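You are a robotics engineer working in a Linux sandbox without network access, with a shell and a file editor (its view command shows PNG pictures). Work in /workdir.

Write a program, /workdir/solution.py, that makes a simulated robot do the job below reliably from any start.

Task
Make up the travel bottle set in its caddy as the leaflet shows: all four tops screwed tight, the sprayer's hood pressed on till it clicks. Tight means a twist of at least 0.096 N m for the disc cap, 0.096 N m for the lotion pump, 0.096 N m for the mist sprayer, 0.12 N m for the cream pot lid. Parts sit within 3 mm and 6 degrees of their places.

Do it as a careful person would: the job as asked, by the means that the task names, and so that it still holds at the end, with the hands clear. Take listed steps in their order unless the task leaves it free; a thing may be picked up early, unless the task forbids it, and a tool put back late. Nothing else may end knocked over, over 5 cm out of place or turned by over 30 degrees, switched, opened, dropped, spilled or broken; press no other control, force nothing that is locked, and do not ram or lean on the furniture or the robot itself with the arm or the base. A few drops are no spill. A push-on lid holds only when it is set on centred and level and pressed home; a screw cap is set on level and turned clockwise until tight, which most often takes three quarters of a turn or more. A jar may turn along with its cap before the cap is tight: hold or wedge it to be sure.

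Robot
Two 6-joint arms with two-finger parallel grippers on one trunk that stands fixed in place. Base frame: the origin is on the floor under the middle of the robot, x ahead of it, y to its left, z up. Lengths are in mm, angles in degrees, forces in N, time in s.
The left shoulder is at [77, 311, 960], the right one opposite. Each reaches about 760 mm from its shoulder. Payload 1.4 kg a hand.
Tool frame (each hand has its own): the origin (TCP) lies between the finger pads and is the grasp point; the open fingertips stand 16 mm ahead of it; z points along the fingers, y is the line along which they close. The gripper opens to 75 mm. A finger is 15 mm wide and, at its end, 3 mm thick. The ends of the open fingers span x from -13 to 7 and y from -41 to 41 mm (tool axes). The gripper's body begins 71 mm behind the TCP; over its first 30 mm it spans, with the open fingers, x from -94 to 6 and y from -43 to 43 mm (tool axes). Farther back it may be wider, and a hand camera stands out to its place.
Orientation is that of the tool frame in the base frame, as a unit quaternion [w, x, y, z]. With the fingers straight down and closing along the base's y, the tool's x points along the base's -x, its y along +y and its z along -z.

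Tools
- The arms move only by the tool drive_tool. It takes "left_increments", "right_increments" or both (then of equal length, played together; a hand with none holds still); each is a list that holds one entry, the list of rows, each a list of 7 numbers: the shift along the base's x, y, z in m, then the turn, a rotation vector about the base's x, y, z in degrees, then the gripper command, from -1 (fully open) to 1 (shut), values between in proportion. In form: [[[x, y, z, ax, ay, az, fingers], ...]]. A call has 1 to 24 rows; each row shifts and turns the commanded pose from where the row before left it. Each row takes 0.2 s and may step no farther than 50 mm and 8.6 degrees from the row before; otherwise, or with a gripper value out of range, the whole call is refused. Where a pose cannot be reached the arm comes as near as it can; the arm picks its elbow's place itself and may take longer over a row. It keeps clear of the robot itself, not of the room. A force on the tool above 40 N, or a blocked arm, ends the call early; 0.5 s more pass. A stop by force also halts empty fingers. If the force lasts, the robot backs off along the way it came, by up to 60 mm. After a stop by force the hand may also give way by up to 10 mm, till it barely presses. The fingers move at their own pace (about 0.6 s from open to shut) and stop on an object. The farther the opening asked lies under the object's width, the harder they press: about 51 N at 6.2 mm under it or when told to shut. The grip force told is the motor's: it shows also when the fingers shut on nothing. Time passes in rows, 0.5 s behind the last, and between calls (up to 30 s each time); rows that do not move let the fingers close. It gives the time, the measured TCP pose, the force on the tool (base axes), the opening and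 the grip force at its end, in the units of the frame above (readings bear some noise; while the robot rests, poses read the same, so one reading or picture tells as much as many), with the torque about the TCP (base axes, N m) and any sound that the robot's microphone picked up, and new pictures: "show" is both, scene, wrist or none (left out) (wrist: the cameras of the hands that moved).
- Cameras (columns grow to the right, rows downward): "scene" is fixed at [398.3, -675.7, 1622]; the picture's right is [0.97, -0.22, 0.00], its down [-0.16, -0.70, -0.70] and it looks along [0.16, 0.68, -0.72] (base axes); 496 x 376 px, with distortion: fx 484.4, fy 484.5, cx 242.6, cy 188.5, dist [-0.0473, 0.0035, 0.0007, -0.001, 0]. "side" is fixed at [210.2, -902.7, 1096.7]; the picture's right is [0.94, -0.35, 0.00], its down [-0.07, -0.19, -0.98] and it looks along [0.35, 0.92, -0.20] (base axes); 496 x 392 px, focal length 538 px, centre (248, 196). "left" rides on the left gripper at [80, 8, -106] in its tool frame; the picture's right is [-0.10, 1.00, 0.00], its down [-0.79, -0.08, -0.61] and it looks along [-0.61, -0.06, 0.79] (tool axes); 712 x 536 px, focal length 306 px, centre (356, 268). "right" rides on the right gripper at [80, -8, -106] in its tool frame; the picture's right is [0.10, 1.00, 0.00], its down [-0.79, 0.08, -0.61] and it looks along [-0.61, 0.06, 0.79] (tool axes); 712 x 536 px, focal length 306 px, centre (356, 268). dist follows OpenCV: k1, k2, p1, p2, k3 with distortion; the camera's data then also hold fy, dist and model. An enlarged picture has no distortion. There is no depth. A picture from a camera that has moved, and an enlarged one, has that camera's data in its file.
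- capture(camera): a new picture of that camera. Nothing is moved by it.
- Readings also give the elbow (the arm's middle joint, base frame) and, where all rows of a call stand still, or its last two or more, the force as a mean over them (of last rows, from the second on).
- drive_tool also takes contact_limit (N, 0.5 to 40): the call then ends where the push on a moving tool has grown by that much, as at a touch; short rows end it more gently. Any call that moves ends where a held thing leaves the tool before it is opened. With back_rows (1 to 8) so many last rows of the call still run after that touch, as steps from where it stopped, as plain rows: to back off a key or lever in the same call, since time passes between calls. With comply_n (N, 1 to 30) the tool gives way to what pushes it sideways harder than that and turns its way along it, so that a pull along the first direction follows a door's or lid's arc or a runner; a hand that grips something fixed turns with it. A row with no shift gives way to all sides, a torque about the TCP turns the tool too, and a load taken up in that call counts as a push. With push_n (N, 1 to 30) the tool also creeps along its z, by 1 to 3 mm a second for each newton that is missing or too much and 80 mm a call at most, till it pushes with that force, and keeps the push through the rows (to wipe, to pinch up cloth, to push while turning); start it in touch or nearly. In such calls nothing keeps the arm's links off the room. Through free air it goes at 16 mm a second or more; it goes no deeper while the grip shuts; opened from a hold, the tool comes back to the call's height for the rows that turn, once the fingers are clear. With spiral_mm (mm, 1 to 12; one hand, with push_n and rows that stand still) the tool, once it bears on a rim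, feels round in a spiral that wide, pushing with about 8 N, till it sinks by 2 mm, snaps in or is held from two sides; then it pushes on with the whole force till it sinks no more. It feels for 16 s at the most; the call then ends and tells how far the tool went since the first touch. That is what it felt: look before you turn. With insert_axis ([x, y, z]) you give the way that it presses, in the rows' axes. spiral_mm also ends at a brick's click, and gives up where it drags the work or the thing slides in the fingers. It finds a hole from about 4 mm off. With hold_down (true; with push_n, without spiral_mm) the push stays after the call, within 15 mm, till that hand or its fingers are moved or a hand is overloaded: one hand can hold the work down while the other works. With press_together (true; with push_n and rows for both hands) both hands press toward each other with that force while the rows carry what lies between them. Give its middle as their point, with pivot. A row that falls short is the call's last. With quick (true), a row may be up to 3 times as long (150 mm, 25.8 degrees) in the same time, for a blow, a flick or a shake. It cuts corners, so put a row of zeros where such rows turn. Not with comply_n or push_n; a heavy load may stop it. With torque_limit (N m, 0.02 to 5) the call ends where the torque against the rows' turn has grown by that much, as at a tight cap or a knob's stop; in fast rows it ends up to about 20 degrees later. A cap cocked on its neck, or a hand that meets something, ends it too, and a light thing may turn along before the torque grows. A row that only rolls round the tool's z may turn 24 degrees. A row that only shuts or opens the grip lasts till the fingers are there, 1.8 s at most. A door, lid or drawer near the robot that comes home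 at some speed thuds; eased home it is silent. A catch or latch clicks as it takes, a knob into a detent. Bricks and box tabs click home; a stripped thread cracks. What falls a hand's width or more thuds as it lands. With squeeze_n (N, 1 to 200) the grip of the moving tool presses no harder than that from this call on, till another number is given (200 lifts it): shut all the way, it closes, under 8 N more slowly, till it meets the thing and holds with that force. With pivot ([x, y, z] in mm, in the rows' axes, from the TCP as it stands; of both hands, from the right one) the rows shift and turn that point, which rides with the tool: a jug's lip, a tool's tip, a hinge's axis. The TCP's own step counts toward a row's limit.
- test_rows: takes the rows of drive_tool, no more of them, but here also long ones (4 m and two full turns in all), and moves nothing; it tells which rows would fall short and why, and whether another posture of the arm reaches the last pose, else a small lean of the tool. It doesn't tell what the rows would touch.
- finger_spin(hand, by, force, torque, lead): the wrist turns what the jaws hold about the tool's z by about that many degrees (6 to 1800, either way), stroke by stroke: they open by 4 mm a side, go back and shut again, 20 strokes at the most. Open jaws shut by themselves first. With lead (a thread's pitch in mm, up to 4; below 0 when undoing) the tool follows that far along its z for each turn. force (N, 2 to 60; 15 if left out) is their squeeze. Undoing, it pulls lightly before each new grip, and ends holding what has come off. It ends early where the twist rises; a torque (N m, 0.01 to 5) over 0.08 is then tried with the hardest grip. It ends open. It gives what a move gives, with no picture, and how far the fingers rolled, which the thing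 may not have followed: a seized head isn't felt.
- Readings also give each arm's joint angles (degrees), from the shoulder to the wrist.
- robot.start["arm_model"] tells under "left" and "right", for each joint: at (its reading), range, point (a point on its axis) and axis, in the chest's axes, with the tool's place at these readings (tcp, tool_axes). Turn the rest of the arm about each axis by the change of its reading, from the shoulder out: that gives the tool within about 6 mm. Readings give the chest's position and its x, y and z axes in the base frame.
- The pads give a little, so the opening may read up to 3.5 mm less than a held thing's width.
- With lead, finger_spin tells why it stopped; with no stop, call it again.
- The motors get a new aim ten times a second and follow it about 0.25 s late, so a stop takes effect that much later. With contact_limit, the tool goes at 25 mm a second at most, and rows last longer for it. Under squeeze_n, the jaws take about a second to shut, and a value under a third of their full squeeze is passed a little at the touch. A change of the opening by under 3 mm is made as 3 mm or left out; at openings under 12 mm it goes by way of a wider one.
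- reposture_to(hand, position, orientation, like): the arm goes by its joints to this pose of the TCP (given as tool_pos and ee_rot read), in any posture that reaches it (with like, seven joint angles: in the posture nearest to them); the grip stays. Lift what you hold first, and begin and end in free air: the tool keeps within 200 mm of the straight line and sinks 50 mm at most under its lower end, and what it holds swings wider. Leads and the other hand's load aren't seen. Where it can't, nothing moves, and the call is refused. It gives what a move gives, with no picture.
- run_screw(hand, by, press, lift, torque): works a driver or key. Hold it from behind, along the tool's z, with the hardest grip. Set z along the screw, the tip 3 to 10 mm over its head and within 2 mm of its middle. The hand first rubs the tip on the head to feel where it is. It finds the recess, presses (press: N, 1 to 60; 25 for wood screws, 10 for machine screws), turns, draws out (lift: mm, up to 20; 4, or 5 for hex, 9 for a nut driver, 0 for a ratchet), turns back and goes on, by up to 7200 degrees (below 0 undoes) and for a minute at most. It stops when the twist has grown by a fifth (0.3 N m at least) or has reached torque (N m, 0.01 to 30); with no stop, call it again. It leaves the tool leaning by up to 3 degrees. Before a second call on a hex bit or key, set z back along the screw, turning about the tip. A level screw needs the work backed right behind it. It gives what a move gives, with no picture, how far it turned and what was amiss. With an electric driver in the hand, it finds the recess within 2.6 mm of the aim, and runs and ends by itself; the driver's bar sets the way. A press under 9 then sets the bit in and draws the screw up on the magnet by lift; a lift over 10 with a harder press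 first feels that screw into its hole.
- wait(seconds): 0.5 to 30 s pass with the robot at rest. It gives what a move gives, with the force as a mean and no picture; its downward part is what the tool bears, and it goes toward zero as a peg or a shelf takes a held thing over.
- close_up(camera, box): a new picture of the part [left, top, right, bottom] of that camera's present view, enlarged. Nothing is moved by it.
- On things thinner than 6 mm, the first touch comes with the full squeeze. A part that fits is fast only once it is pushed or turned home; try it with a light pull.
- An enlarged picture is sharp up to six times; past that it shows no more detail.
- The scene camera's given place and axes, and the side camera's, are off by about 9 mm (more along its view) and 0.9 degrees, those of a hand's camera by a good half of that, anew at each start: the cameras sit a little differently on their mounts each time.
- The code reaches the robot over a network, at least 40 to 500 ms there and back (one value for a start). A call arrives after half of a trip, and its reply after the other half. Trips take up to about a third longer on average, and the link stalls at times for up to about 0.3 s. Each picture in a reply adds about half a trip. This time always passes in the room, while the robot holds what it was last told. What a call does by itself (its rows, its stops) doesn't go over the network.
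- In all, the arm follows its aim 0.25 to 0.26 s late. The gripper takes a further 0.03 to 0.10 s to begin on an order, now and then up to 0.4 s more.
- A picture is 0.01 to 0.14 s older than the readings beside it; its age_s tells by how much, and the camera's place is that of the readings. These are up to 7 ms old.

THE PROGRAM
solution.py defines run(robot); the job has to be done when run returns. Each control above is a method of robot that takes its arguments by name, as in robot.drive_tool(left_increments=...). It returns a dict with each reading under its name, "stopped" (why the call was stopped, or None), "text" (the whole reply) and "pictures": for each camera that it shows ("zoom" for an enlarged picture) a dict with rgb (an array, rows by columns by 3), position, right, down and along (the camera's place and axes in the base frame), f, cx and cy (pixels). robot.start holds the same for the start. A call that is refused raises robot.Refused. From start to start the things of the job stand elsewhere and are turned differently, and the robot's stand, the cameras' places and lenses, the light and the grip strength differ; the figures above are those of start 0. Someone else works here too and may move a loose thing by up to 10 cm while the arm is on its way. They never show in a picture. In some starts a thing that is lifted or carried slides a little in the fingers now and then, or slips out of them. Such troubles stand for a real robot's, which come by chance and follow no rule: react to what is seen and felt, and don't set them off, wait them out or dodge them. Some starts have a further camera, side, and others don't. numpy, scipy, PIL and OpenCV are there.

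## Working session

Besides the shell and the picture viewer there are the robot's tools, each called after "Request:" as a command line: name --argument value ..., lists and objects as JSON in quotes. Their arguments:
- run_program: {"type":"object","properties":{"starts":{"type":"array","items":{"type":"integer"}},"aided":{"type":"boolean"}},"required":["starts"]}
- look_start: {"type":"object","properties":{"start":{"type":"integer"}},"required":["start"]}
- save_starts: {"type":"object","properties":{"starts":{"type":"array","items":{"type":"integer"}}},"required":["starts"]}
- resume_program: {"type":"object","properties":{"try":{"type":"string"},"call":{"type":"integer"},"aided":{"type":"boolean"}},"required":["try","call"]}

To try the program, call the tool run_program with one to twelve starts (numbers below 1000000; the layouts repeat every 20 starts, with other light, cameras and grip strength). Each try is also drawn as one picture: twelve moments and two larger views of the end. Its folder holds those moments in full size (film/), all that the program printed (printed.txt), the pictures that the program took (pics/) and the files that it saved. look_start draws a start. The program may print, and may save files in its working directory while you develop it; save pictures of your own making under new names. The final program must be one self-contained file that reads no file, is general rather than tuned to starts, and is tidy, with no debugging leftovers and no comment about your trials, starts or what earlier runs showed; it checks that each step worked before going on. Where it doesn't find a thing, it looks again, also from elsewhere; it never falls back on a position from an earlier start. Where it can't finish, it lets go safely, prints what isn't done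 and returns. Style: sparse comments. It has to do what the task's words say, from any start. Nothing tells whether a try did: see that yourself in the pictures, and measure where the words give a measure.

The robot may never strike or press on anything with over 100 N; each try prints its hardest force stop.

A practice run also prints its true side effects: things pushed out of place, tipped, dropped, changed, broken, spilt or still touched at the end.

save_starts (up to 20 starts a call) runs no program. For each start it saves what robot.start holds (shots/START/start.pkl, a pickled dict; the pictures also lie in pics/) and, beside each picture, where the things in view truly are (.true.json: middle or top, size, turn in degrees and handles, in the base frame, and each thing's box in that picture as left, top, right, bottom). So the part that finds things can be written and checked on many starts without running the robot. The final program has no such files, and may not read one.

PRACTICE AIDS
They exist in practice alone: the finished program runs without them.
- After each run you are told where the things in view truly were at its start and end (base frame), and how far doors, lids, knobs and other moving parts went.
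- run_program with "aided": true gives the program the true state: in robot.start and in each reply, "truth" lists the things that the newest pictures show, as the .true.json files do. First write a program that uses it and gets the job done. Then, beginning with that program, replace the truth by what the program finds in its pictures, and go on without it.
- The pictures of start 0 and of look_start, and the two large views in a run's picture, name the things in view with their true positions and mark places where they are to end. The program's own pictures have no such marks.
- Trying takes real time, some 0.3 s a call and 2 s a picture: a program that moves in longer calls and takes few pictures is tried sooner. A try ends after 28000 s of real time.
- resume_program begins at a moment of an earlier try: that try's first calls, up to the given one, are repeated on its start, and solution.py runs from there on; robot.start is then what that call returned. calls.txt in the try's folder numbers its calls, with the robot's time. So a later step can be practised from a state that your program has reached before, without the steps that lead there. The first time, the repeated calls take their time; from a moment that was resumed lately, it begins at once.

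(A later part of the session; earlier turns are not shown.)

```bash
cd /workdir && cat src/a_geo.py src/b_models.py
```

```text
"""Makes up the travel bottle set: bottles and pot into the caddy, then the tops and the hood.

The hand cameras are fitted to the edges of the board and of the things on it. That places the
things, shows how a held thing sits in the fingers, and teaches each arm where it truly is.
Lengths are in mm and angles in degrees; poses are 4 x 4 matrices in the base frame.
"""
from functools import cache
from itertools import product, takewhile
from operator import itemgetter
from typing import NamedTuple

import cv2
import numpy as np
from scipy.linalg import block_diag
from scipy.spatial import ConvexHull
from scipy.spatial.transform import Rotation

UP = np.array([0.0, 0.0, 1.0])
first = itemgetter(0)


class Trouble(Exception):
    """A step that has not worked."""


# ---------------------------------------------------------------- poses

def rot(vector):
    return Rotation.from_rotvec(np.array(vector, float), degrees=True).as_matrix()


def rotvec(R):
    return Rotation.from_matrix(R).as_rotvec(degrees=True)


def pose(place=(0, 0, 0), R=None):
    T = np.eye(4)
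    T[:3, 3] = place
    if R is not None:
        T[:3, :3] = R
    return T


def upright(place, yaw=0.0):
    return pose(place, rot(UP * yaw))


def inv(T):
    return pose(-T[:3, :3].T @ T[:3, 3], T[:3, :3].T)


def apply(T, points):
    return np.asarray(points, float) @ T[:3, :3].T + T[:3, 3]


def nudged(T, d):
    """T shifted by d[:3] and turned about its own origin by d[3:]."""
    return pose(T[:3, 3] + d[:3], rot(d[3:]) @ T[:3, :3])


def gap(A, B):
    """The nudge that takes B to A."""
    return np.r_[A[:3, 3] - B[:3, 3], rotvec(A[:3, :3] @ B[:3, :3].T)]


def shifted(T, shift):
    return pose(T[:3, 3] + shift, T[:3, :3])


def turn_about(point, vector):
    R = rot(vector)
    return pose(point - R @ point, R)


def between(A, B, step=20.0, turn=5.0):
    """Even steps from A to B, without A."""
    d = gap(B, A)
    n = int(np.ceil(max(norm(d[:3]) / step, norm(d[3:]) / turn, 0.5)))
    return [nudged(A, d * (k + 1) / n) for k in range(n)]


def yaw_of(T):
    return np.degrees(np.arctan2(T[1, 0] - T[0, 1], T[0, 0] + T[1, 1]))


def heading_of(T):
    """Where a hand points, by the line along which it closes."""
    return np.degrees(np.arctan2(-T[0, 1], T[1, 1]))


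def lean_of(T):
    return np.degrees(np.arccos(np.clip(T[2, 2], -1, 1)))


def wrap(angle, period=360.0):
    return (angle + period / 2) % period - period / 2


def unit(v):
    return v / np.maximum(np.linalg.norm(v, axis=-1, keepdims=True), 1e-9)


def norm(v):
    return float(np.linalg.norm(v))


def grid(*axes):
    return np.stack(np.meshgrid(*axes, indexing='ij'), -1).reshape(-1, len(axes)).astype(float)


# ---------------------------------------------------------------- shapes

class Solid:
    """A convex lump with the name of its colour."""

    def __init__(self, corners, colour):
        self.corners = np.array(corners, float)
        hull = ConvexHull(self.corners)
        self.planes = hull.equations[np.unique(hull.equations.round(3), axis=0, return_index=True)[1]]
        self.faces, self.normals = self.corners[hull.simplices], hull.equations[:, :3]
        self.middle = self.corners.mean(0)
        self.radius = np.linalg.norm(self.corners - self.middle, axis=1).max()
        self.colour = colour

    def distance(self, points):
        return (points @ self.planes[:, :3].T + self.planes[:, 3]).max(-1)

    def skin(self, spacing):
        """Points spread over the surface, and their normals."""
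        a, b, c = self.faces.transpose(1, 0, 2)
        areas = np.cumsum(np.linalg.norm(np.cross(b - a, c - a), axis=1) / 2)
        k = np.arange(max(6, int(areas[-1] / spacing ** 2))) + 0.5
        face = np.searchsorted(areas, k / len(k) * areas[-1])
        s, t = np.sqrt(k * 0.7548777 % 1)[:, None], (k * 0.5698403 % 1)[:, None]
        return a[face] * (1 - s) + b[face] * s * (1 - t) + c[face] * s * t, self.normals[face]


class Shape:
    """Solids, and points on the edges that a camera can see of them.

    An edge point is: place, tangent, radius of its rounding (signed, for the side), the
    direction in which it faces, the least cosine with that direction, and a weight.
    """

    def __init__(self, step=2.5):
        self.step, self.solids, self.edges = step, [], np.zeros((0, 12))

    def points(self, P, T, radius=0.0, facing=(0, 0, 0), cosine=-1.0, weight=1.0):
        rows = np.zeros((len(P), 12))
        rows[:, :3], rows[:, 3:6], rows[:, 6] = P, unit(np.asarray(T, float)), radius
        rows[:, 7:10], rows[:, 10], rows[:, 11] = facing, cosine, weight
        self.edges = np.vstack([self.edges, rows])

    def line(self, a, b, step=None, **options):
        a, b = np.array(a, float), np.array(b, float)
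        n = max(2, int(norm(b - a) / (step or self.step)))
        self.points(a + np.outer((np.arange(n) + 0.5) / n, b - a), b - a, **options)

    def loop(self, corners, **options):
        for a, b in zip(corners, np.roll(corners, -1, axis=0)):
            self.line(a, b, **options)

    def circle(self, r, z):
        a = np.linspace(0, 2 * np.pi, max(16, int(4 * np.pi * r / self.step)), endpoint=False)
        out = np.c_[np.cos(a), np.sin(a), 0 * a]
        return r * out + z * UP, np.cross(UP, out), out

    def ring(self, r, z, **options):
        self.points(*self.circle(r, z)[:2], **options)

    def drum(self, r, z0, z1, colour, rounding=0.0, outline=True):
        """An upright cylinder; its upper rim may be rounded."""
        a = np.linspace(0, 2 * np.pi, 16, endpoint=False)
        levels = (r, z0), (r, z1 - rounding), (r - rounding, z1)
        self.solids.append(Solid([(q * np.cos(t), q * np.sin(t), z) for t in a for q, z in levels], colour))
        for side in (1, -1) if outline else ():
            self.line((0, 0, z0 + 0.5), (0, 0, z1 - max(rounding, 0.5)), step=self.step / 2, radius=side * r)
            if rounding:
                P, tangents, out = self.circle(r - rounding, z1 - rounding)
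                self.points(P, tangents, side * rounding, unit(out + UP), 0.7)

    def crease(self, r, z):
        """The near edge of a flat top."""
        P, tangents, out = self.circle(r, z)
        self.points(P, tangents, 0, unit(out + 0.3 * UP), 0.3, 0.5)

    def block(self, low, high, colour, rounding=0.0, outline=True):
        low, high = np.array(low, float), np.array(high, float)
        middle, half, axes = (low + high) / 2, (high - low) / 2 - rounding, np.eye(3)
        signs = grid((-1, 1), (-1, 1), (-1, 1))
        self.solids.append(Solid([middle + s * (half + rounding * e) for s in signs for e in axes], colour))
        for k in range(3) if outline else ():
            for i, j in grid((-1, 1), (-1, 1)):
                out = i * axes[k - 1] + j * axes[k - 2]
                a, b = middle + (out - axes[k]) * half, middle + (out + axes[k]) * half
                if rounding:
                    for side in (rounding, -rounding):
                        self.line(a, b, radius=side, facing=unit(out), cosine=0.7)
                else:
                    self.line(a, b)

    def label(self, middle, facing, half_width, half_height, colour):
        middle, facing = np.array(middle, float), np.array(facing, float)
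        side = np.cross(UP, facing) * half_width
        corners = np.array([middle + i * side + j * half_height * UP for i, j in ((-1, -1), (1, -1), (1, 1), (-1, 1))])
        self.loop(corners, facing=facing, cosine=0.25)
        self.solids.append(Solid(np.vstack([corners, corners - 0.1 * facing]), colour))

    def finish(self, spacing):
        """Spreads coloured spots over the outside."""
        skins = [s.skin(spacing) for s in self.solids]
        P, N = (np.vstack([skin[k] for skin in skins]) for k in (0, 1))
        colours = np.concatenate([[list(COLOURS).index(s.colour)] * len(skin[0]) for s, skin in zip(self.solids, skins)])
        outside = np.all([s.distance(P + 0.05 * N) > 0 for s in self.solids], axis=0)
        outside &= np.all([s.distance(P + 0.15 * N) > 0 for s in self.solids], axis=0)
        self.spots, self.normals, self.colours = P[outside], N[outside], colours[outside]
        self.corners = np.vstack([s.corners for s in self.solids])
        self.middle = (self.corners.min(0) + self.corners.max(0)) / 2
        return self


def hidden(eye, points, placed_solids, shrink=0.45):
    """Which of the points lie behind one of the solids, given as (pose, solid)."""
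    out = np.zeros(len(points), bool)
    rays = points - eye
    length2 = (rays ** 2).sum(1)
    for T, solid in placed_solids:
        to_middle = apply(T, solid.middle) - eye
        t = np.clip(rays @ to_middle / length2, 0, 1)
        miss2 = ((rays * t[:, None] - to_middle) ** 2).sum(1)
        near = np.flatnonzero((miss2 < (solid.radius - min(shrink, 0)) ** 2) & ~out)
        if len(near):
            normals = solid.planes[:, :3] @ T[:3, :3].T
            outside = normals @ (eye - T[:3, 3]) + solid.planes[:, 3] + shrink
            rate = rays[near] @ normals.T
            cross = -outside / np.where(np.abs(rate) < 1e-9, 1e-9, rate)
            enter = np.where(rate < 0, cross, 0).max(1)
            out[near] = np.maximum(enter, 0) < np.where(rate >= 0, cross, 1).min(1).clip(None, 1)
    return out


# ---------------------------------------------------------------- the things; each stands on its origin

# Against the board: log red/green, log blue/green, log brightness; spread of hue and of brightness.
COLOURS = {
    'grey': (0.0, 0.0, -0.05, 0.035, 0.18), 'table': (0.21, -0.35, 0.3, 0.05, 0.25),
    'wood': (0.32, -0.47, -0.3, 0.06, 0.4), 'green': (-0.42, -0.47, -0.2, 0.07, 0.4),
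    'orange': (0.5, -0.76, -0.1, 0.07, 0.4), 'blue': (-0.45, 0.31, -0.15, 0.06, 0.4),
    'pink': (0.42, 0.09, 0.0, 0.06, 0.4), 'sky': (-0.2, 0.14, 0.1, 0.04, 0.35),
    'white': (0.05, -0.1, 0.42, 0.04, 0.3), 'black': (0.0, -0.02, -1.15, 0.06, 0.3),
    'finger': (0.07, -0.13, -0.9, 0.07, 0.3),
}
WHITE = np.array([-0.04, -0.01, 4.5])  # the board's usual tones
BOARD = (150.0, 260.0, 8.0)
BLOCK_HEIGHT = 65.4
CADDY_FLOOR = 6.0
POCKETS = {'green': (96.0, 22.9, 33.8), 'orange': (32.0, 22.9, 33.8), 'blue': (-32.0, 22.9, 33.8),
           'pot': (-98.0, 26.9, 25.8)}
TUBE, TUBED = 60.0, ('pump', 'sprayer')


def square(x, y, half, z):
    return [(x + i * half, y + j * half, z) for i, j in ((-1, -1), (1, -1), (1, 1), (-1, 1))]


def board_shape():
    s = Shape(6.0)
    s.block((-BOARD[0], -BOARD[1], -BOARD[2]), (BOARD[0], BOARD[1], 0), 'grey', 3.85)
    return s.finish(25)


def block_shape():
    s = Shape(3.5)
    s.block((-19.9, -67.4, 0), (19.9, 67.4, BLOCK_HEIGHT), 'wood')
    return s.finish(10)


def caddy_shape():
    s = Shape(3.0)
    s.block((-40, -135, 0), (40, 135, CADDY_FLOOR), 'wood', 1.5)
    for name, (y, half, top) in POCKETS.items():
        s.loop(square(0, y, half, top))
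        s.loop(square(0, y, half - 3.2, top), weight=0.5)
        for low, high in zip(square(0, y, half, CADDY_FLOOR), square(0, y, half, top)):
            s.line(low, high)
        outer, inner = square(0, y, half, CADDY_FLOOR), square(0, y, half - 4, CADDY_FLOOR)
        for k in range(4):
            foot = np.array([outer[k - 1], outer[k], inner[k - 1], inner[k]])
            s.solids.append(Solid(np.vstack([foot, foot + (top - CADDY_FLOOR) * UP]), 'wood'))
        if name != 'pot':
            s.label((-half - 0.12, y, 19.2), (-1, 0, 0), 20, 6, name)
    return s.finish(9)


def flask_shape(colour, half, shoulder, neck, lip, bore, top, label):
    s = Shape()
    s.block((-half, -half, 0), (half, half, shoulder), colour, 4.3)
    s.drum(neck, shoulder + 1, top - 2, colour)
    s.drum(lip, shoulder, top, colour, outline=False)
    s.ring(lip, top, weight=0.5)
    s.ring(bore, top)
    for facing in np.array([(1, 0, 0), (-1, 0, 0), (0, 1, 0), (0, -1, 0)]):
        s.label(facing * (half + 0.12) + UP * label[0], facing, *label[1:], 'white')
    return s.finish(6)


def bottle_shape(colour):
    return flask_shape(colour, 17.1, 74.5, 8.9, 8.2, 6.4, 88.8, (51.8, 12.6, 9.2))


def pot_shape():
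    return flask_shape('pink', 21.05, 39.9, 17.2, 16.5, 15.0, 50.9, (28.7, 15.1, 7.6))


def cup_shape(colour, r, top, rounding):
    s = Shape()
    s.drum(r, 0, top, colour, rounding)
    s.ring(r, 0)
    return s


def lid_shape():
    s = cup_shape('white', 21.15, 16.4, 1.2)
    s.crease(20.1, 16.4)
    return s.finish(5)


def hood_shape():
    return cup_shape('sky', 13.0, 25.5, 2.0).finish(3.5)


def disc_shape():
    s = cup_shape('black', 12.8, 15, 0)
    s.drum(12.3, 15, 24, 'black', 2.5)
    s.drum(9.5, 24, 24.4, 'green', outline=False)
    s.crease(9.5, 24.4)
    return s.finish(3.5)


def collar_shape():
    s = cup_shape('white', 13.05, 16.6, 1.4)
    for side in (1.6, -1.6):
        s.line((0, 0, -TUBE + 3), (0, 0, -1), radius=side)
        s.points(*s.circle(0, 1.2 - TUBE)[:2], 0.75 * side, -UP, 0.6, 2)
    return s


def pump_shape():
    s = collar_shape()
    s.drum(3.9, 16.6, 27.8, 'white')
    s.drum(8.47, 27.8, 36.2, 'orange', 1.4)
    s.ring(8.47, 27.8)
    s.block((-20, -3, 30), (-7, 3, 36), 'orange', 1.2)
    return s.finish(3.0)


def sprayer_shape():
    s = collar_shape()
    s.drum(9.5, 16.6, 24.3, 'white', 2.0)
    s.drum(5.87, 24.3, 36.2, 'blue', 1.2)
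    s.ring(5.87, 24.3)
    return s.finish(3.0)


# ---------------------------------------------------------------- the hand, in the tool's frame

@cache
def hand_solids(opening):
    """Fingers and body, as far as the hand's own camera sees them."""
    tip = [(x, y, 15.5) for x in (6.5, -7) for y in (-0.3, 2.2)]
    knee = [(x, y, -11) for x in (6.5, -31) for y in (0, 6.5)]
    root = [(x, y, z) for x, z in ((6.5, -54), (6.5, -63), (-72, -54), (-90, -63)) for y in (2.5, 25)]
    fingers = [Solid((np.array(part) + (0, opening / 2, 0)) * (1, side, 1), 'finger')
               for side in (1, -1) for part in (tip + knee, knee + root)]
    return fingers + [Solid(grid((-94, 7), (-47, 47), (-60, -100)), 'finger')]


@cache
def hand_points(opening, camera):
    """Points all over the hand, for keeping it clear of things."""
    fingers, body = hand_solids(opening)[:4], hand_solids(opening)[4]
    wrist = Solid(grid((-85, -5), (-40, 40), (-100, -200)), 'finger')
    eye = Solid(camera + grid((-12, 16), (-13, 13), (-16, 12)), 'finger')
    stalk = Solid(np.vstack([camera + grid((-8, 8), (-10, 10), (-25, -8)), grid((-5,), (-10, 10), (-150, -115))]), 'finger')
    spacings = zip(fingers + [body, wrist, eye, stalk], (4, 8, 4, 8, 12, 25, 8, 15))
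    return np.vstack([part for solid, spacing in spacings for part in (solid.skin(spacing)[0], solid.corners)])


def finger_shape(opening):
    s = Shape(2.0)
    lines = [((6, 2, 14), (6, 6.15, -9.4), 2), ((6.4, 7.4, -14.5), (6.4, 20.57, -46), 2),
             ((6, 0.3, 15.3), (6, 1.5, 15.3), 0.15), ((-10.05, -0.59, 13), (-49.1, 1.63, -30.75), 4)]
    for side in (1, -1):
        for a, b, step in lines if opening > 30 else lines[:3]:
            s.line(*(np.array([a, b]) + (0, opening * 0.5085, 0)) * (1, side, 1), step=step)
    return s
```

```bash
cd /workdir && cat src/c_vision.py
```

```text
# ---------------------------------------------------------------- pictures

class Picture:
    """A pinhole picture. Its camera's pose is kept apart, since that is what gets fitted."""

    def __init__(self, data):
        self.rgb, self.f, self.centre = data['rgb'], data['f'], np.array([data['cx'], data['cy']])
        if data.get('dist') is not None and np.any(data['dist']):
            K = np.array([[data['f'], 0, data['cx']], [0, data.get('fy', data['f']), data['cy']], [0, 0, 1]])
            square_pixels = K.copy()
            square_pixels[1, 1] = self.f
            self.rgb = cv2.undistort(self.rgb, K, np.array(data['dist'], float), None, square_pixels)
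        U, _, V = np.linalg.svd(np.c_[data['right'], data['down'], data['along']])
        self.given = pose(data['position'], U @ V)
        self.size = np.array(self.rgb.shape[1::-1])
        self.smooth = cv2.GaussianBlur(self.rgb.astype('f4'), (0, 0), 0.7)
        logs = np.log(cv2.GaussianBlur(self.smooth, (0, 0), 0.8) + 4)
        self.tones = np.dstack([logs[..., 0] - logs[..., 1], logs[..., 2] - logs[..., 1], logs.mean(2)])
        self.white, self.likeness, self.likeliest = None, None, None

    def project(self, camera, points):
        local = (points - camera[:3, 3]) @ camera[:3, :3]
        depth = np.maximum(local[..., 2:], 1.0)
        return self.centre + self.f * local[..., :2] / depth, local[..., 2]

    def inside(self, pixels, margin=0):
        return ((pixels > margin) & (pixels < self.size - 1 - margin)).all(-1)

    def index(self, pixels):
        whole = np.clip(pixels, 0, self.size - 1).astype(int)
        return whole[..., 1], whole[..., 0]

    def colours(self):
        """The log likelihood of each colour at each pixel, and that of the likeliest."""
        if self.likeness is None:
            red, blue, bright = cv2.split(self.tones - self.white.astype('f4'))
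            self.likeness, self.likeliest = np.empty((len(COLOURS), *red.shape), 'f2'), np.full_like(red, -99)
            for layer, (r, b, level, hue_spread, spread) in zip(self.likeness, COLOURS.values()):
                strength = np.clip((red * r + blue * b) / (r * r + b * b + 1e-6), 0.8, 1.35)
                d2 = ((red - strength * r) ** 2 + (blue - strength * b) ** 2) / hue_spread ** 2
                d2 += ((bright - level) / spread) ** 2
                layer[:] = likeness = -2.5 * np.log1p(d2 / 4) - 0.5 * float(np.log(hue_spread * spread / 0.01))
                self.likeliest = np.maximum(self.likeliest, likeness)
        return self.likeness, self.likeliest

    def edge_strength(self):
        """The picture's structure tensor, with strong and faint edges brought near each other."""
        gx, gy = (cv2.Sobel(self.smooth, -1, *order, scale=0.125) for order in ((1, 0), (0, 1)))
        tensor = np.dstack([(gx * gx).sum(2), (gx * gy).sum(2), (gy * gy).sum(2)])
        return cv2.GaussianBlur(tensor / (tensor[..., :1] + tensor[..., 2:] + 60), (0, 0), 1.0)

    def nearest_edges(self, camera, points, tangents, reach):
        """For each point: the likeliest edge across it, the direction across, and how far to trust it."""
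        pixels = self.project(camera, points)[0]
        along = unit(self.project(camera, points + 0.1 * tangents)[0] - pixels)
        across = np.c_[-along[:, 1], along[:, 0]]
        s = np.arange(-reach - 1.5, reach + 1.51, 0.5)
        profile = 0
        for shift in (-1.5, 0, 1.5):
            q = (pixels[:, None] + s[None, :, None] * across[:, None] + shift * along[:, None] - 0.5).astype('f4')
            profile = profile + cv2.remap(self.smooth, q[..., 0], q[..., 1], cv2.INTER_LINEAR,
                                          borderMode=cv2.BORDER_REPLICATE) / 3
        slope, s = np.linalg.norm(profile[:, 2:] - profile[:, :-2], axis=2), s[1:-1]
        middle = slope[:, 1:-1]
        peaks = (middle > slope[:, :-2]) & (middle >= slope[:, 2:]) & (middle > 3)
        merit = np.where(peaks, middle / (middle + 15) * np.exp(-(s[1:-1] / reach) ** 2), 0)
        rows, best = np.arange(len(points)), merit.argmax(1) + 1
        a, b, c = (slope[rows, best + k] for k in (-1, 0, 1))
        found = merit.max(1) > 0
        offset = np.where(found, s[best] + 0.25 * (a - c) / np.minimum(a - 2 * b + c, -1e-6), 0)
        return pixels + offset[:, None] * across, across, np.where(found, b / (b + 10), 0)


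def outline(eye, shape, T):
    """The shape's edge points as seen from the eye: places, tangents and weights."""
    E, R = shape.edges, T[:3, :3]
    P, tangents, facing, radius = apply(T, E[:, :3]), E[:, 3:6] @ R.T, E[:, 7:10] @ R.T, E[:, 6]
    view = eye - P
    square_on = view - (view * tangents).sum(1)[:, None] * tangents
    k = np.minimum(np.abs(radius) / np.maximum(np.linalg.norm(square_on, axis=1), 1e-6), 1)[:, None]
    out = np.sign(radius)[:, None] * unit(np.cross(tangents, square_on)) * np.sqrt(1 - k ** 2) + unit(square_on) * k
    seen = np.where(radius != 0, (out * facing).sum(1), (unit(view) * facing).sum(1)) >= E[:, 10]
    return (P + np.abs(radius)[:, None] * out)[seen], tangents[seen], E[seen, 11]


def seek(score, spread, rounds=9, tries=400, seed=0):
    """The nudge with the best score, by a shrinking cloud of random ones, and that score."""
    rng, spread = np.random.default_rng(seed), np.array(spread, float)
    mean, root, best = np.zeros(len(spread)), np.diag(spread), np.zeros(len(spread))
    for _ in range(rounds):
        cloud = np.vstack([best, mean, mean + rng.standard_normal((tries, len(root))) @ root])
        scores = score(cloud)
        elite = cloud[np.argsort(-scores)[:tries // 12]]
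        best, mean = elite[0], elite.mean(0)
        root = np.vstack([(elite - mean) * 1.15 / np.sqrt(len(elite)), np.diag(spread) * 0.01])
    return best, scores.max()


def scatter(points, origin, nudges):
    """The points under each of the nudges about the origin."""
    return (points - origin) @ rot(nudges[:, 3:]).transpose(0, 2, 1) + (origin + nudges[:, :3])[:, None]


# ---------------------------------------------------------------- the scene

# How far a thing may shift and turn, in the axes of what it rides on.
FIXED = (0.01,) * 6
STANDING = (2, 2, 0.02, 0.02, 0.02, 3)
SEATED = (0.6, 0.6, 0.1, 0.1, 0.1, 2)
THREADED = (0.2, 0.2, 1, 0.1, 0.1, 5)
PERCHED = (0.4, 0.4, 1.5, 1, 1, 1)
GRIPPED = (0.4, 0.15, 0.4, 0.2, 0.5, 0.2)
SLIPPED = (5, 0.4, 5, 1, 12, 1)


class Thing:
    """A rigid thing. It rides on its parent, a thing or an arm, give or take its slack.

    Its depth is how far it is sunk into its parent. The last picture showed as many of its edge
    points as its support says, and its match is the share of them that lay on an edge.
    """

    def __init__(self, name, shape, period=0):
        self.name, self.shape, self.period = name, shape, period
        self.local, self.parent, self.slack, self.rest = None, None, STANDING, None
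        self.match, self.support, self.depth, self.done = 0.0, 0, 0.0, False

    @property
    def T(self):
        return self.parent.T @ self.local if self.parent else self.local

    @property
    def place(self):
        return self.T[:3, 3]

    def put(self, T, parent=None, slack=STANDING, depth=0.0):
        self.parent, self.slack, self.rest, self.depth = parent, slack, None, depth
        self.move(T)

    def seat(self, parent, local, slack):
        """Puts it where it has to be on its parent; each fit begins from there."""
        self.parent, self.slack, self.rest, self.local = parent, slack, local, local

    def lose(self):
        self.local, self.parent, self.rest, self.done = None, None, None, False

    @property
    def known(self):
        return all(t.local is not None for t in self.line() if isinstance(t, Thing))

    def move(self, T):
        self.local = inv(self.parent.T) @ T if self.parent else T

    def freedom(self):
        """Its slack, as one nudge in each row."""
        return np.array(self.slack)[:, None] * np.kron(np.eye(2), self.parent.T[:3, :3].T if self.parent else np.eye(3))

    def line(self):
        """This thing and all that it rides on."""
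        if isinstance(self.parent, Thing):
            return [self] + self.parent.line()
        return [self, self.parent] if self.parent else [self]

    def solids(self):
        T = self.T
        return [(T, solid) for solid in self.shape.solids]


class Eye:
    """A camera that stands still."""

    def __init__(self, name, T, shift, turn):
        self.name, self.T, self.spread = name, T, np.diag(np.square([shift] * 3 + [turn] * 3, dtype=float))
        self.white, self.masks = WHITE, []

    @property
    def camera(self):
        return self.T

    def covariance(self):
        return self.spread

    def learn(self, expected, covariance):
        self.spread = covariance + np.diag(np.square([0.3] * 3 + [0.03] * 3))

    def solids(self):
        return self.masks


def rim(out, step=12):
    """Points round the board, so far outside its edge."""
    x, y = BOARD[0] + out, BOARD[1] + out
    along_x, along_y = np.arange(-BOARD[0] + 20, BOARD[0] - 19, step), np.arange(-BOARD[1] + 20, BOARD[1] - 19, step)
    z = (-BOARD[2] if out > 0 else 0,)
    return np.vstack([grid((-x, x), along_y, z), grid(along_x, (-y, y), z)])


class View:
    """A picture by an eye (an arm or a still camera) of the things known so far."""

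    def __init__(self, eye, picture, things):
        self.eye, self.picture, self.all = eye, picture, things
        self.tensor, self.picture.white = None, eye.white

    def freeze(self):
        """Keeps the view usable after its arm has moved on."""
        eye = Eye(self.eye.name, self.eye.camera, 1, 0.2)
        eye.white, eye.masks = self.eye.white, self.eye.solids() + (self.eye.held.solids() if self.eye.held else [])
        self.eye, self.all = eye, [t for t in self.all if not isinstance(t.parent, Arm)]
        return self

    @property
    def things(self):
        return [t for t in self.all if t.known]

    def edges(self, things):
        """The edge points of the things that nothing hides, and whose they are."""
        eye = self.eye.camera[:3, 3]
        parts = [outline(eye, t.shape, t.T) for t in things]
        P, tangents, weights = (np.concatenate([part[k] for part in parts]) for k in range(3))
        owner = np.repeat(np.arange(len(things)), [len(part[0]) for part in parts])
        pixels, depth = self.picture.project(self.eye.camera, P)
        keep = np.flatnonzero(self.picture.inside(pixels, 4) & (depth > 30))
        keep = keep[~hidden(eye, P[keep], self.eye.solids(), -1.2)]
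        keep = keep[~hidden(eye, P[keep], [s for t in self.things for s in t.solids()])]
        return P[keep], tangents[keep], weights[keep], owner[keep]

    def paint(self, without=()):
        """The colour (-1: unknown) and the depth that each pixel should have."""
        camera, picture = self.eye.camera, self.picture
        colour = np.full(picture.size[::-1], -1, 'i4')
        depth = np.full(picture.size[::-1], 1e4, 'f4')
        board = self.all[0]
        table = Solid(grid((-BOARD[0] - 35, BOARD[0] + 35), (-BOARD[1] - 35, BOARD[1] + 35), (-9, -8)), 'table')
        solids = [s for t in self.things[1:] if not any(w in t.line() for w in without) for s in t.solids()]
        solids += self.eye.solids()
        ranges = [1e4 if s.radius > 100 else norm(apply(T, s.middle) - camera[:3, 3]) for T, s in solids]
        order = [(1e4, (board.T, table)), (1e4, board.solids()[0])] + sorted(zip(ranges, solids), key=lambda r: -r[0])
        for far, (T, solid) in order:
            P = apply(T, solid.corners)
            if (picture.project(camera, P)[1] < 20).any():
                P = np.vstack([(P[:, None] * t + P[None] * (1 - t)).reshape(-1, 3) for t in np.linspace(0, 0.5, 10)])
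            pixels, z = picture.project(camera, P)
            if (z >= 20).sum() > 3:
                hull = cv2.convexHull(pixels[z >= 20].astype('i4'))
                cv2.fillConvexPoly(colour, hull, list(COLOURS).index(solid.colour))
                cv2.fillConvexPoly(depth, hull, 0.0 if solid.colour == 'finger' else far)
        return colour, depth

    def balance(self):
        """Takes the board's grey as the white point, where enough of it shows."""
        tones = self.picture.tones[self.paint()[0] == 0]
        tones = tones[np.abs(tones[:, :2] - self.eye.white[:2]).sum(1) < 0.3]
        if len(tones) > 1500:
            self.eye.white = np.median(tones, 0)
        self.picture.white, self.picture.likeness = self.eye.white, None

    def evidence(self, thing, most=400):
        """A function that rates poses (places, turns) of the thing by how well they explain the colours.

        It gives the sum over the spots in view, and the sum that a perfect match would give.
        """
        camera, picture, shape = self.eye.camera, self.picture, thing.shape
        colour, depth = self.paint([thing])
        likeness, likeliest = picture.colours()
        ground = np.take_along_axis(likeness, np.maximum(colour, 0)[None], 0)[0].astype('f4')
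        ground = np.where(colour < 0, np.maximum(likeliest - 1.5, -4), np.maximum(ground, -4.5))
        ground = np.maximum(ground, likeness[list(COLOURS).index('grey')].astype('f4') - 1)
        every = 1 + len(shape.spots) // most
        spots, normals, colours = shape.spots[::every], shape.normals[::every], shape.colours[::every]
        worth = np.where(colours == list(COLOURS).index('white'), 0.3, 1.0)

        def rate(places, turns):
            sums = []
            for k in range(0, len(places), 200):
                R = turns[k:k + 200].transpose(0, 2, 1)
                P = spots @ R + places[k:k + 200, None]
                pixels, z = picture.project(camera, P)
                rays = camera[:3, 3] - P
                far = np.linalg.norm(rays, axis=2)
                v, u = picture.index(pixels)
                area = np.maximum((normals @ R * rays).sum(2) / far, 0) * worth
                area *= picture.inside(pixels) & (z > 30) & (far < depth[v, u] + 10)
                gain = np.clip((likeness[colours, v, u] - ground[v, u]) / 2.5, -1, 1)
                sums.append(np.c_[(area * gain).sum(1), area.sum(1)])
            return np.vstack(sums).T / (worth.sum() / 4)
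        return rate

    def share(self, thing):
        """How much of the thing is in view where it is taken to be, and how well that part matches in colour."""
        gain, most = self.evidence(thing)(thing.place[None], thing.T[None, :3, :3])[:, 0]
        return most, gain / max(most, 1e-3)

    def edge_merit(self, points, tangents, origin):
        """A function that rates nudges of the points by the edges under them."""
        camera, picture = self.eye.camera, self.picture
        if self.tensor is None:
            self.tensor = picture.edge_strength()
        along = unit(picture.project(camera, points + tangents)[0] - picture.project(camera, points)[0])
        a, b = -along[:, 1], along[:, 0]
        pattern = np.c_[a * a - b * b / 2, 3 * a * b, b * b - a * a / 2]

        def rate(nudges):
            v, u = picture.index(picture.project(camera, scatter(points, origin, nudges))[0])
            return (self.tensor[v, u] * pattern).sum(2).mean(1)
        return rate

    def aim(self, goes=1):
        """Moves the eye, within its doubt, to where colours and edges suit the scene best."""
        eye, picture, board = self.eye, self.picture, self.all[0]
        still = [t for t in self.things if eye not in t.line()]
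        P, colours = [apply(board.T, rim(out)) for out in (-20, -5, 5, 20)], [0, 0, 1, 1]
        colours = [np.full(len(points), colour) for points, colour in zip(P, colours)]
        P += [apply(t.T, t.shape.spots[::3]) for t in still[1:]]
        P, colours = np.vstack(P), np.concatenate(colours + [t.shape.colours[::3] for t in still[1:]])
        shown = ~hidden(eye.camera[:3, 3], P, [s for t in self.things[1:] for s in t.solids()])
        P, colours = P[shown], colours[shown]
        suits = np.subtract(*picture.colours())
        for layer in suits:
            layer[:] = np.clip(layer / 2.5, -1, 0) + 0.5
        suits[1] -= 2 * np.clip(suits[0] - suits[1], 0, 1)  # things may hide the board, but no grey lies beside it
        suits[:, self.paint()[1] == 0] = 0
        points, tangents, _, _ = self.edges(still)
        every = 1 + len(points) // 400
        edges = self.edge_merit(points[::every], tangents[::every], eye.T[:3, 3]) if len(points) > 20 else None
        root = np.linalg.cholesky(eye.covariance()).T

        def score(draws):
            pixels, z = picture.project(eye.camera, scatter(P, eye.T[:3, 3], -draws @ root))
            colour = (suits[(colours, *picture.index(pixels))] * (picture.inside(pixels) & (z > 30))).mean(1)
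            return 2 * colour + (edges(-draws @ root) if edges else 0) - 0.003 * (draws ** 2).sum(1)
        d = -max((seek(score, [1.3] * 6, 14, 700, seed) for seed in range(goes)), key=lambda found: found[1])[0] @ root
        eye.T = inv(shifted(turn_about(eye.T[:3, 3], d[3:]), d[:3])) @ eye.T

    def best_near(self, thing, T, reach):
        """The pose near T, within so many times the thing's slack, that colours and edges suit best: (score, pose)."""
        thing.move(T)
        root, middle = reach * thing.freedom(), apply(T, thing.shape.middle) if thing.slack[4] > 1 else T[:3, 3]
        P, tangents, _, _ = self.edges([t for t in self.things if thing in t.line()])
        if len(P) < 12:
            return -9, T
        every = 1 + len(P) // 300
        colours, edges = self.evidence(thing), self.edge_merit(P[::every], tangents[::every], middle)

        def score(draws):
            nudges = draws @ root
            gain = colours(scatter(T[None, :3, 3], middle, nudges)[:, 0], rot(nudges[:, 3:]) @ T[:3, :3])[0]
            return gain + edges(nudges) - 0.01 * (draws ** 2).sum(1)
        draw, merit = seek(score, np.ones(6))
        d = draw @ root
        return merit, shifted(turn_about(middle, d[3:]) @ T, d[:3])

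    def snap(self, thing, reach=2.0):
        """Moves the thing to where it suits best. A square one that stands free may be turned any way."""
        T, yaws = thing.T, (0, 22, 45, -22) if thing.period == 90 and thing.parent is None else (0,)
        thing.move(max((self.best_near(thing, T @ upright((0, 0, 0), yaw), reach) for yaw in yaws), key=first)[1])

    def fit(self, expected, loose, reaches=(5, 3.5, 2.5, 2, 1.5)):
        """Fits the eye, expected at the given pose, and all things to the edges; gives the eye's covariance.

        Things that were left alone keep closer to their last places than the loose ones.
        """
        things, eye, picture = self.things, self.eye, self.picture
        nodes = [eye] + things
        rides = np.array([[node in t.line() for node in nodes] for t in things], float)
        rides[:, 0] -= 1
        roots = [t.freedom() * (1 if t in loose or t.rest is not None else 0.25) for t in things]
        prior = block_diag(*map(np.linalg.inv, [eye.covariance()] + [root.T @ root for root in roots]))
        total = np.r_[gap(eye.T, expected), np.zeros(6 * len(things))]
        for thing in things:
            thing.support, thing.match = 0, 0.0
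        for reach in reaches:
            P, tangents, weights, owner = self.edges(things)
            if not len(P):
                return eye.covariance()
            camera, origins = eye.camera, np.array([node.T[:3, 3] for node in nodes])
            pixels, depth = picture.project(camera, P)
            target, across, trust = picture.nearest_edges(camera, P, tangents, reach)
            depthwise = -(across * (pixels - picture.centre)).sum(1) / picture.f
            slope = (np.c_[across, depthwise] * (picture.f / depth)[:, None]) @ camera[:3, :3].T
            lever = np.radians(np.cross(P[:, None] - origins, slope[:, None]))
            J = (np.concatenate([slope[:, None] + 0 * lever, lever], 2) * rides[owner][:, :, None]).reshape(len(P), -1)
            miss, step = ((pixels - target) * across).sum(1), np.zeros(len(prior))
            trust *= weights / (0.6 + (0.25 * picture.f / depth) ** 2) * (1.5 / reach) ** 2
            for _ in range(4):
                w = trust / (1 + ((miss + J @ step) * 3.5 / reach) ** 2)
                H = prior + J.T @ (J * w[:, None])
                step = -np.linalg.solve(H, J.T @ (w * miss) + prior @ total)
            total += step
            poses = [nudged(t.T, step[6 * k + 6:6 * k + 12]) for k, t in enumerate(things)]
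            for thing, local in zip(things, [inv(t.parent.T) @ T if t.parent else T for t, T in zip(things, poses)]):
                thing.local = local
            eye.T = nudged(eye.T, step[:6])
        close = (np.abs(miss + J @ step) < 0.65 * reach) & (trust > 0)
        for k, thing in enumerate(things):
            thing.support = int((owner == k).sum())
            thing.match = close[owner == k].sum() / max(thing.support, 1)
        return np.linalg.inv(H)[:6, :6]

    def match(self):
        """How well the last fit suited all that the eye does not carry."""
        still = [t for t in self.things if self.eye not in t.line()]
        return (sum(t.match * t.support for t in still) + 14) / (sum(t.support for t in still) + 20)

    def state(self):
        return self.eye.T, [(t.local, t.match, t.support) for t in self.all]

    def restore(self, state):
        self.eye.T = state[0]
        for thing, was in zip(self.all, state[1]):
            thing.local, thing.match, thing.support = was
```

```bash
cd /workdir && cat src/d_arm.py src/e_scene.py
```

```text
# ---------------------------------------------------------------- the arms

UPPER_ARM, FOREARM, WRIST_LINK, WRIST_TO_TOOL = 264.0, 252.2, 73.9, np.array([44.6, 0.0, 166.1])
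LOWEST = np.array([-140, -50, 36, -82, -80, -112])  # the elbow is kept well bent
HIGHEST = np.array([140, 110, 165, 82, 80, 112])
FRICTION = np.array([0.11, 0.47, 0.03, 0.14, 0.18, 0.13])  # degrees by which a joint trails
STIFFNESS = np.radians([80, 80, 80, 10, 10, 10])  # N m per degree


def hand_turn(heading, tilt):
    """Fingers down, then tilted forward and headed; they close level."""
    return rot(UP * heading) @ rot((0, -tilt, 0)) @ np.diag([-1.0, 1.0, -1.0])


def posture(shoulder, T):
    """Joint angles, joint axes and a point on each, for a pose of the tool."""
    R = T[:3, :3]
    wrist = T[:3, 3] - R @ WRIST_TO_TOOL
    heading = np.arctan2(wrist[1] - shoulder[1], wrist[0] - shoulder[0])
    out = np.array([np.cos(heading), np.sin(heading), 0])
    side = np.array([-out[1], out[0], 0])
    link = unit(R[:, 2] - R[:, 2] @ side * side)
    knuckle, hinge = wrist - WRIST_LINK * link, shoulder + 20 * out
    r, z = (knuckle - hinge) @ out, (knuckle - hinge)[2]
    bend = np.arccos(np.clip((r * r + z * z - UPPER_ARM ** 2 - FOREARM ** 2) / (2 * UPPER_ARM * FOREARM), -1, 1))
    rise = np.arctan2(z, r) + np.arctan2(FOREARM * np.sin(bend), UPPER_ARM + FOREARM * np.cos(bend))
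    elbow = hinge + UPPER_ARM * (np.cos(rise) * out + np.sin(rise) * UP)
    pitch, swing = np.arctan2(link @ out, -link[2]), np.cross(link, side)
    angles = np.degrees([heading, np.pi / 2 - rise, bend, np.pi / 2 + rise - bend - pitch,
                         np.arcsin(R[:, 2] @ side), np.arctan2(R[:, 1] @ swing, -R[:, 0] @ swing)])
    angles += (0, 0, 13.8, -13.8, 0, 0)
    return angles, np.array([UP, side, side, side, swing, R[:, 2]]), np.array([shoulder, hinge, elbow, knuckle, wrist, wrist])


def bent(T, axes, points, angles):
    for R, point in zip(rot(axes * angles[:, None])[::-1], points[::-1]):
        T = pose(point - R @ point, R) @ T
    return T


def levers(place, axes, points):
    """Takes a force (N) and a torque (N m) at the place to the joints' torques."""
    return np.c_[np.cross(axes, place - points) / 1000, axes]


class Arm:
    """One arm with its camera. T is where the tool truly is, by a model of how the readings err.

    The model's terms: joint offsets, the base's pose, sag, backlash, the tool's pose, and a rest
    that fades as the arm moves on.
    """

    USUAL = np.r_[np.zeros(12), 0.03, 0.18, 0.31, 0.2, -0.13, -0.08, np.zeros(12)]
    SPREAD = np.r_[0.7, 1.2, 1.5, 3.5, 1.8, 3, 25, 25, 25, 0.6, 0.6, 1.5, 0.04, 0.1, 0.12, 0.4, 0.03, 0.04,
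                   2, 1, 2.5, 0.3, 0.3, 0.3, 0.5, 0.5, 0.5, 0.1, 0.1, 0.1]

    def __init__(self, robot, name):
        self.robot, self.name, self.sign = robot, name, 1 if name == 'left' else -1
        self.shoulder = np.array(robot.start['chest position']) + (60, 300 * self.sign, 0)
        self.terms, self.terms_cov = self.USUAL.copy(), np.diag(self.SPREAD ** 2)
        self.play, self.reading, self.held, self.heard = np.zeros(6), None, None, ''
        self.white = WHITE
        self.note(robot.start)
        self.mount = self.given_mount = inv(self.reading) @ Picture(robot.start['pictures'][name]).given
        self.grip, self.command = self.opening, self.reading
        self.lead, self.droop = np.zeros(6), np.zeros(6)

    @property
    def camera(self):
        return self.T @ self.mount

    def solids(self):
        return [(self.T, solid) for solid in hand_solids(round(self.opening))]

    def points(self, opening=None):
        return hand_points(round(self.opening if opening is None else opening), tuple(self.mount[:3, 3].round()))

    def model(self, reading, play):
        """The true pose for a reading, and its slope in the model's terms."""
        _, axes, points = posture(self.shoulder, reading)
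        place, x = reading[:3, 3], self.terms
        weights = [((points[1] + points[2]) / 2, 1.0), ((points[2] + points[3]) / 2, 0.8),
                   ((points[3] + points[4]) / 2, 0.4), (0.55 * points[4] + 0.45 * place, 1.0)]
        load = np.array([sum(np.cross(at - points[j], -0.00981 * mass * UP) @ axes[j] for at, mass in weights[j - 1:])
                         for j in range(1, 5)])
        offsets = x[:6] + np.r_[0, load * x[12:16], 0] + (play[0] * x[16], 0, 0, 0, play[4] * x[17], 0)
        T = bent(reading @ pose(x[18:21], rot(x[21:24])), axes, points, offsets)
        T = nudged(shifted(turn_about(self.shoulder, x[9:12]) @ T, x[6:9]), x[24:])
        J = np.vstack([np.radians(np.cross(axes, place - points)).T, axes.T])
        base = np.eye(6)
        base[:3, 3:] = np.radians(np.cross(np.eye(3), place - self.shoulder)).T
        return T, np.c_[J, base, J[:, 1:5] * load, (J * play)[:, [0, 4]], np.kron(np.eye(2), T[:3, :3]), np.eye(6)]

    def reading_for(self, T, play=None, rounds=3):
        reading = nudged(T, gap(self.reading, self.T))
        for _ in range(rounds):
            reading = nudged(reading, gap(T, self.model(reading, self.play if play is None else play)[0]))
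        return reading

    def played(self, play, a, b):
        return np.clip(play + (posture(self.shoulder, b)[0] - posture(self.shoulder, a)[0]) / 0.15, -1, 1)

    def room(self, T):
        """Degrees to the nearest joint's limit at this pose; below 0 it is out of reach."""
        angles = posture(self.shoulder, self.reading_for(T, rounds=1))[0]
        return min((angles - LOWEST).min(), (HIGHEST - angles).min())

    def covariance(self):
        return self.slope @ self.terms_cov @ self.slope.T

    def loosen(self, keep, extra=0.0):
        self.terms[24:] *= keep
        self.terms_cov[24:] *= keep
        self.terms_cov[:, 24:] *= keep
        self.terms_cov[24:, 24:] += np.diag(self.SPREAD[24:] ** 2 * (1 - keep ** 2 + extra ** 2))

    def learn(self, expected, covariance):
        """Takes T, as a picture has placed it, into the model."""
        seen, before = self.T, self.covariance()
        gain = self.terms_cov @ self.slope.T @ np.linalg.inv(before)
        for _ in range(3):
            self.terms += gain @ gap(seen, self.model(self.reading, self.play)[0])
        self.terms_cov -= gain @ (before - covariance) @ gain.T
        self.terms_cov = (self.terms_cov + self.terms_cov.T) / 2
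        self.loosen(1.0, 0.3)
        self.T, self.slope = self.model(self.reading, self.play)

    def note(self, reply):
        w, x, y, z = reply[self.name + '_ee_rot']
        reading = pose(reply[self.name + '_tool_pos'], Rotation.from_quat([x, y, z, w]).as_matrix())
        if self.reading is not None:
            d = gap(reading, self.reading)
            self.play = self.played(self.play, self.reading, reading)
            self.loosen(np.exp(-(norm(d[:3]) + 3 * norm(d[3:])) / 120))
        self.reading, self.opening = reading, reply[self.name + '_opening']
        self.twist, self.heard = reply[self.name + '_ft_torque'][2], str(reply.get('heard') or '')
        self.T, self.slope = self.model(reading, self.play)

    def picture(self, pause):
        """A picture by the hand's camera, once the arm has come to rest."""
        for _ in range(4):
            if pause:
                self.note(self.robot.wait(seconds=0.7))
            picture = Picture(self.robot.capture(camera=self.name)['pictures'][self.name])
            d = gap(picture.given, self.reading @ self.given_mount)
            pause = norm(d[:3]) > 1.2 or norm(d[3:]) > 0.3
            if not pause:
                break
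        return picture

    def lag(self):
        """How far each joint is held back from its command, beyond friction and droop."""
        lag = posture(self.shoulder, self.command)[0] - posture(self.shoulder, self.reading)[0]
        return lag - self.lead * FRICTION - self.droop

    def drive(self, commands, **options):
        fingers = float(np.clip(1 - self.grip / 37.5, -1, 1))
        stops = [self.command] + commands
        commands = [T for a, b in zip(stops, commands) for T in between(a, b, 45, 8)] + commands[-1:] * 2
        for k in range(0, len(commands), 24):
            part = commands[k:k + 24]
            rows = [[*map(float, gap(b, a) / (1000, 1000, 1000, 1, 1, 1)), fingers]
                    for a, b in zip([self.command] + part, part)]
            try:
                reply = self.robot.drive_tool(**{self.name + '_increments': [rows]}, **options)
            except self.robot.Refused as refusal:
                return str(refusal)
            self.note(reply)
            self.command = part[-1]
            if reply['stopped'] or 'out of reach' in reply['text']:
                self.command, self.lead = self.reading, np.zeros(6)
                return reply['stopped'] or 'out of reach'
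        return None

    def follow(self, path, push=None):
        """Moves the tool through true poses, exerting a force and torque at each if given."""
        commands, reading, play = [], self.reading, self.play
        for k, T in enumerate(path):
            before = posture(self.shoulder, reading)[0]
            play = self.played(play, reading, self.reading_for(T, play, 1))
            reading = self.reading_for(T, play)
            angles, axes, points = posture(self.shoulder, reading)
            self.lead = np.clip(self.lead + (angles - before) / 0.08, -1, 1)
            offsets = self.lead * FRICTION + self.droop
            if push is not None:
                offsets = offsets + levers(reading[:3, 3], axes, points) @ push[k] / STIFFNESS
            commands.append(bent(reading, axes, points, offsets))
        return self.drive(commands)

    def glide(self, path):
        """Moves through free air, which shows how the arm droops."""
        stopped = self.follow(path)
        if stopped:
            raise Trouble(f'the {self.name} arm was stopped: {stopped}')
        if np.abs(self.lag()).max() < 1.5:
            self.droop = self.droop + 0.5 * self.lag()

    def settle(self, T, shift=0.8, turn=0.6, tries=6):
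        for _ in range(tries):
            d = gap(T, self.T)
            if norm(d[:3] * (1, 1, 0.6)) < shift and norm(d[3:]) < turn:
                break
            self.glide(between(self.T, T, 10, 3))

    def fingers(self, opening, squeeze=None):
        self.grip = opening
        self.drive([self.command] * (4 if squeeze else 1), **({'squeeze_n': squeeze} if squeeze else {}))

    def relax(self):
        """Takes the load off what the hand touches."""
        self.follow([self.T])


# ---------------------------------------------------------------- finding things

class Scene:
    """The robot and what it knows of the things."""

    def __init__(self, robot):
        self.robot = robot
        self.left, self.right = self.arms = Arm(robot, 'left'), Arm(robot, 'right')
        self.things = [
            Thing('board', board_shape(), 180), Thing('caddy', caddy_shape(), 360), Thing('block', block_shape(), 180),
            *(Thing(colour, bottle_shape(colour), 90) for colour in ('green', 'orange', 'blue')),
            Thing('pot', pot_shape(), 90), Thing('disc', disc_shape()),
            Thing('lid', lid_shape()), Thing('hood', hood_shape()),
            Thing('sprayer', sprayer_shape()), Thing('pump', pump_shape(), 360)]
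        self.named = {t.name: t for t in self.things}
        self.board, self.caddy, self.block = self.things[:3]

    def look(self, arm, *things):
        """Takes a picture and fits the scene to it. The things named may have shifted a little."""
        for thing in self.things:
            if thing.rest is not None:
                thing.local = thing.rest
        before, doubt = [thing.local for thing in self.things], arm.terms_cov.copy()
        for attempt in range(3):
            view = View(arm, arm.picture(pause=attempt > 0), self.things)
            expected, astray = arm.T, attempt == 2
            if astray:
                arm.loosen(1.0, 6)
            view.balance()
            spread = np.sqrt(np.diag(arm.covariance()))
            if spread[:3].max() > 1.3 or spread[3:].max() > 0.35:
                view.aim(3 if spread[:3].max() > 10 or astray else 1)
                view.balance()
            covariance = view.fit(expected, things)
            for thing in things:
                if thing.support > 40 and thing.match < 0.7:
                    fitted, least = view.state(), max(thing.match + 0.1, 0.68)
                    view.snap(thing)
                    other = view.fit(expected, things)
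                    if thing.match > least:
                        covariance = other
                    else:
                        view.restore(fitted)
            if view.match() > (0.65 if astray else 0.55):
                for thing, local in zip(self.things, before):
                    if thing.match < 0.5:
                        thing.local = local
                arm.learn(expected, covariance)
                return view
            say('      poor look %.2f' % view.match())
            if not astray:
                ratings = view.state()[1]
            view.restore((expected, [(local, *rating[1:]) for local, rating in zip(before, ratings)]))
        arm.terms_cov = doubt
        return view

    def find_board(self):
        """Finds the grey board on the wooden table in the overhead picture. Gives whether it was found."""
        picture = Picture(self.robot.capture(camera='scene')['pictures']['scene'])
        hue = cv2.GaussianBlur(picture.tones[..., :2], (0, 0), 1.5) - WHITE[:2]
        grey = np.exp(-(hue ** 2).sum(2) / 0.04) - np.exp(-((hue - (0.27, -0.45)) ** 2).sum(2) / 0.08)

        def score(draws, out):
            nudges = np.c_[draws[:, :3], 0 * draws[:, :2], draws[:, 3]]
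            total = 0
            for side in (-1, 1):
                pixels = picture.project(picture.given, scatter(rim(side * out, 30), np.zeros(3), nudges))[0]
                total = total - side * (grey[picture.index(pixels)] * picture.inside(pixels)).mean(1) / 2
            return total
        places = grid(range(380, 780, 20), range(-400, 401, 20), range(660, 860, 40), range(-40, 41, 5))
        best = places[np.concatenate([score(part, 20) for part in np.array_split(places, 20)]).argmax()]
        best = best + seek(lambda d: score(best + d, 12) + score(best + d, 5), (15, 15, 25, 3))[0]
        say('board', best, score(best[None], 10))
        if score(best[None], 10)[0] < 0.35:
            return False
        self.board.put(upright(best[:3], best[3]), None, FIXED)
        return True

    def ground(self, places):
        """The height of the board, or of the table beside it, under the places."""
        on = (np.abs(apply(inv(self.board.T), places)[..., :2]) < BOARD[:2]).all(-1)
        return self.board.place[2] - BOARD[2] * ~on

    def search(self, views, thing):
        """Searches the views for the thing, standing anywhere. Gives whether it was found."""
        if thing.name in TUBED:
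            places = apply(self.block.T, grid((0,), range(-60, 61, 2), (BLOCK_HEIGHT,)))
        else:
            step = 10 if thing in (self.caddy, self.block) else 6
            places = apply(self.board.T, grid(range(-190, 191, step), range(-330, 331, step), (0,)))
            places[:, 2] = self.ground(places)
        for other in self.things[3:]:
            if other is not thing and other.known:
                places = places[np.linalg.norm(places - other.place, axis=1) > 20]
        reach = {'caddy': 60, 'block': 60, 'pump': 0}.get(thing.name, thing.period / 2)
        yaws = yaw_of(self.board.T) + (np.arange(-reach, reach, 10 if reach == 60 else 30) if reach else np.zeros(1))
        rates, best = [view.evidence(thing, 200) for view in views], (-1, None)
        for yaw in yaws:
            turns = np.tile(rot(UP * yaw), (len(places), 1, 1))
            gain = sum(rate(places, turns)[0] for rate in rates)
            if gain.max() > best[0]:
                best = gain.max(), upright(places[gain.argmax()], yaw)
        say('   search', thing.name, '%.2f' % best[0], apply(inv(self.board.T), best[1][:3, 3]) + (575, 25, 0))
        if best[0] < 0.4:
            return False
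        thing.put(best[1], *((self.block, STANDING, TUBE) if thing.name in TUBED else ()))
        clearest = views[np.argmax([rate(best[1][None, :3, 3], best[1][None, :3, :3])[0][0] for rate in rates])]
        clearest.snap(thing, 2.5)
        return True

    def find_nozzle(self, views, reach=180):
        """Turns the pump about its axis to where it suits the views best."""
        pump = self.named['pump']
        T, rates, scores = pump.T, [view.evidence(pump, 2000) for view in views], []
        for yaw in range(-reach, reach, 6):
            pump.move(T @ upright((0, 0, 0), yaw))
            score = sum(rate(pump.place[None], pump.T[None, :3, :3])[0, 0] for rate in rates) - abs(yaw) / reach / 10
            for view in views:
                P, tangents, _, _ = view.edges([pump])
                if len(P):
                    score += view.edge_merit(P, tangents, pump.place)(np.zeros((1, 6)))[0] * len(P) / 20
            scores.append((score, pump.T))
        pump.move(max(scores, key=first)[1])

    def find_mount(self, arm):
        """Finds where the camera sits on the hand, from the outline of the fingers. Gives whether they were seen."""
        eye = Eye(arm.name, arm.mount, 6, 0.35)
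        for opening in (75, 0):
            arm.fingers(opening)
            picture, expected = Picture(self.robot.capture(camera=arm.name)['pictures'][arm.name]), eye.T
            if opening:
                P = grid((6,), range(-75, 76, 2), range(-45, 40, 2))
                hand = [(np.eye(4), solid) for solid in hand_solids(opening)]
                inside, near = (hidden(eye.T[:3, 3], P, hand, margin) for margin in (-0.1, -9))
                P, sides = P[near], np.where(inside[near], 1 / inside.sum(), -1 / (near & ~inside).sum())
                dark = -np.clip(picture.tones[..., 2], 3.9, 4.6)

                def score(shifts):
                    return dark[picture.index(picture.project(eye.T, P - shifts[:, None])[0])] @ sides
                eye.T = shifted(eye.T, seek(score, (7, 7, 7))[0])
            fingers = Thing('fingers', finger_shape(opening))
            fingers.put(np.eye(4), None, FIXED)
            eye.learn(expected, View(eye, picture, [fingers]).fit(expected, [fingers], (7, 5, 4, 3, 2, 2)))
            say('fingers', arm.name, opening, '%.2f' % fingers.match, eye.T[:3, 3])
            if fingers.match < 0.7:
                return False
        arm.mount, arm.given_mount = eye.T, inv(arm.reading) @ picture.given
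        return True
```

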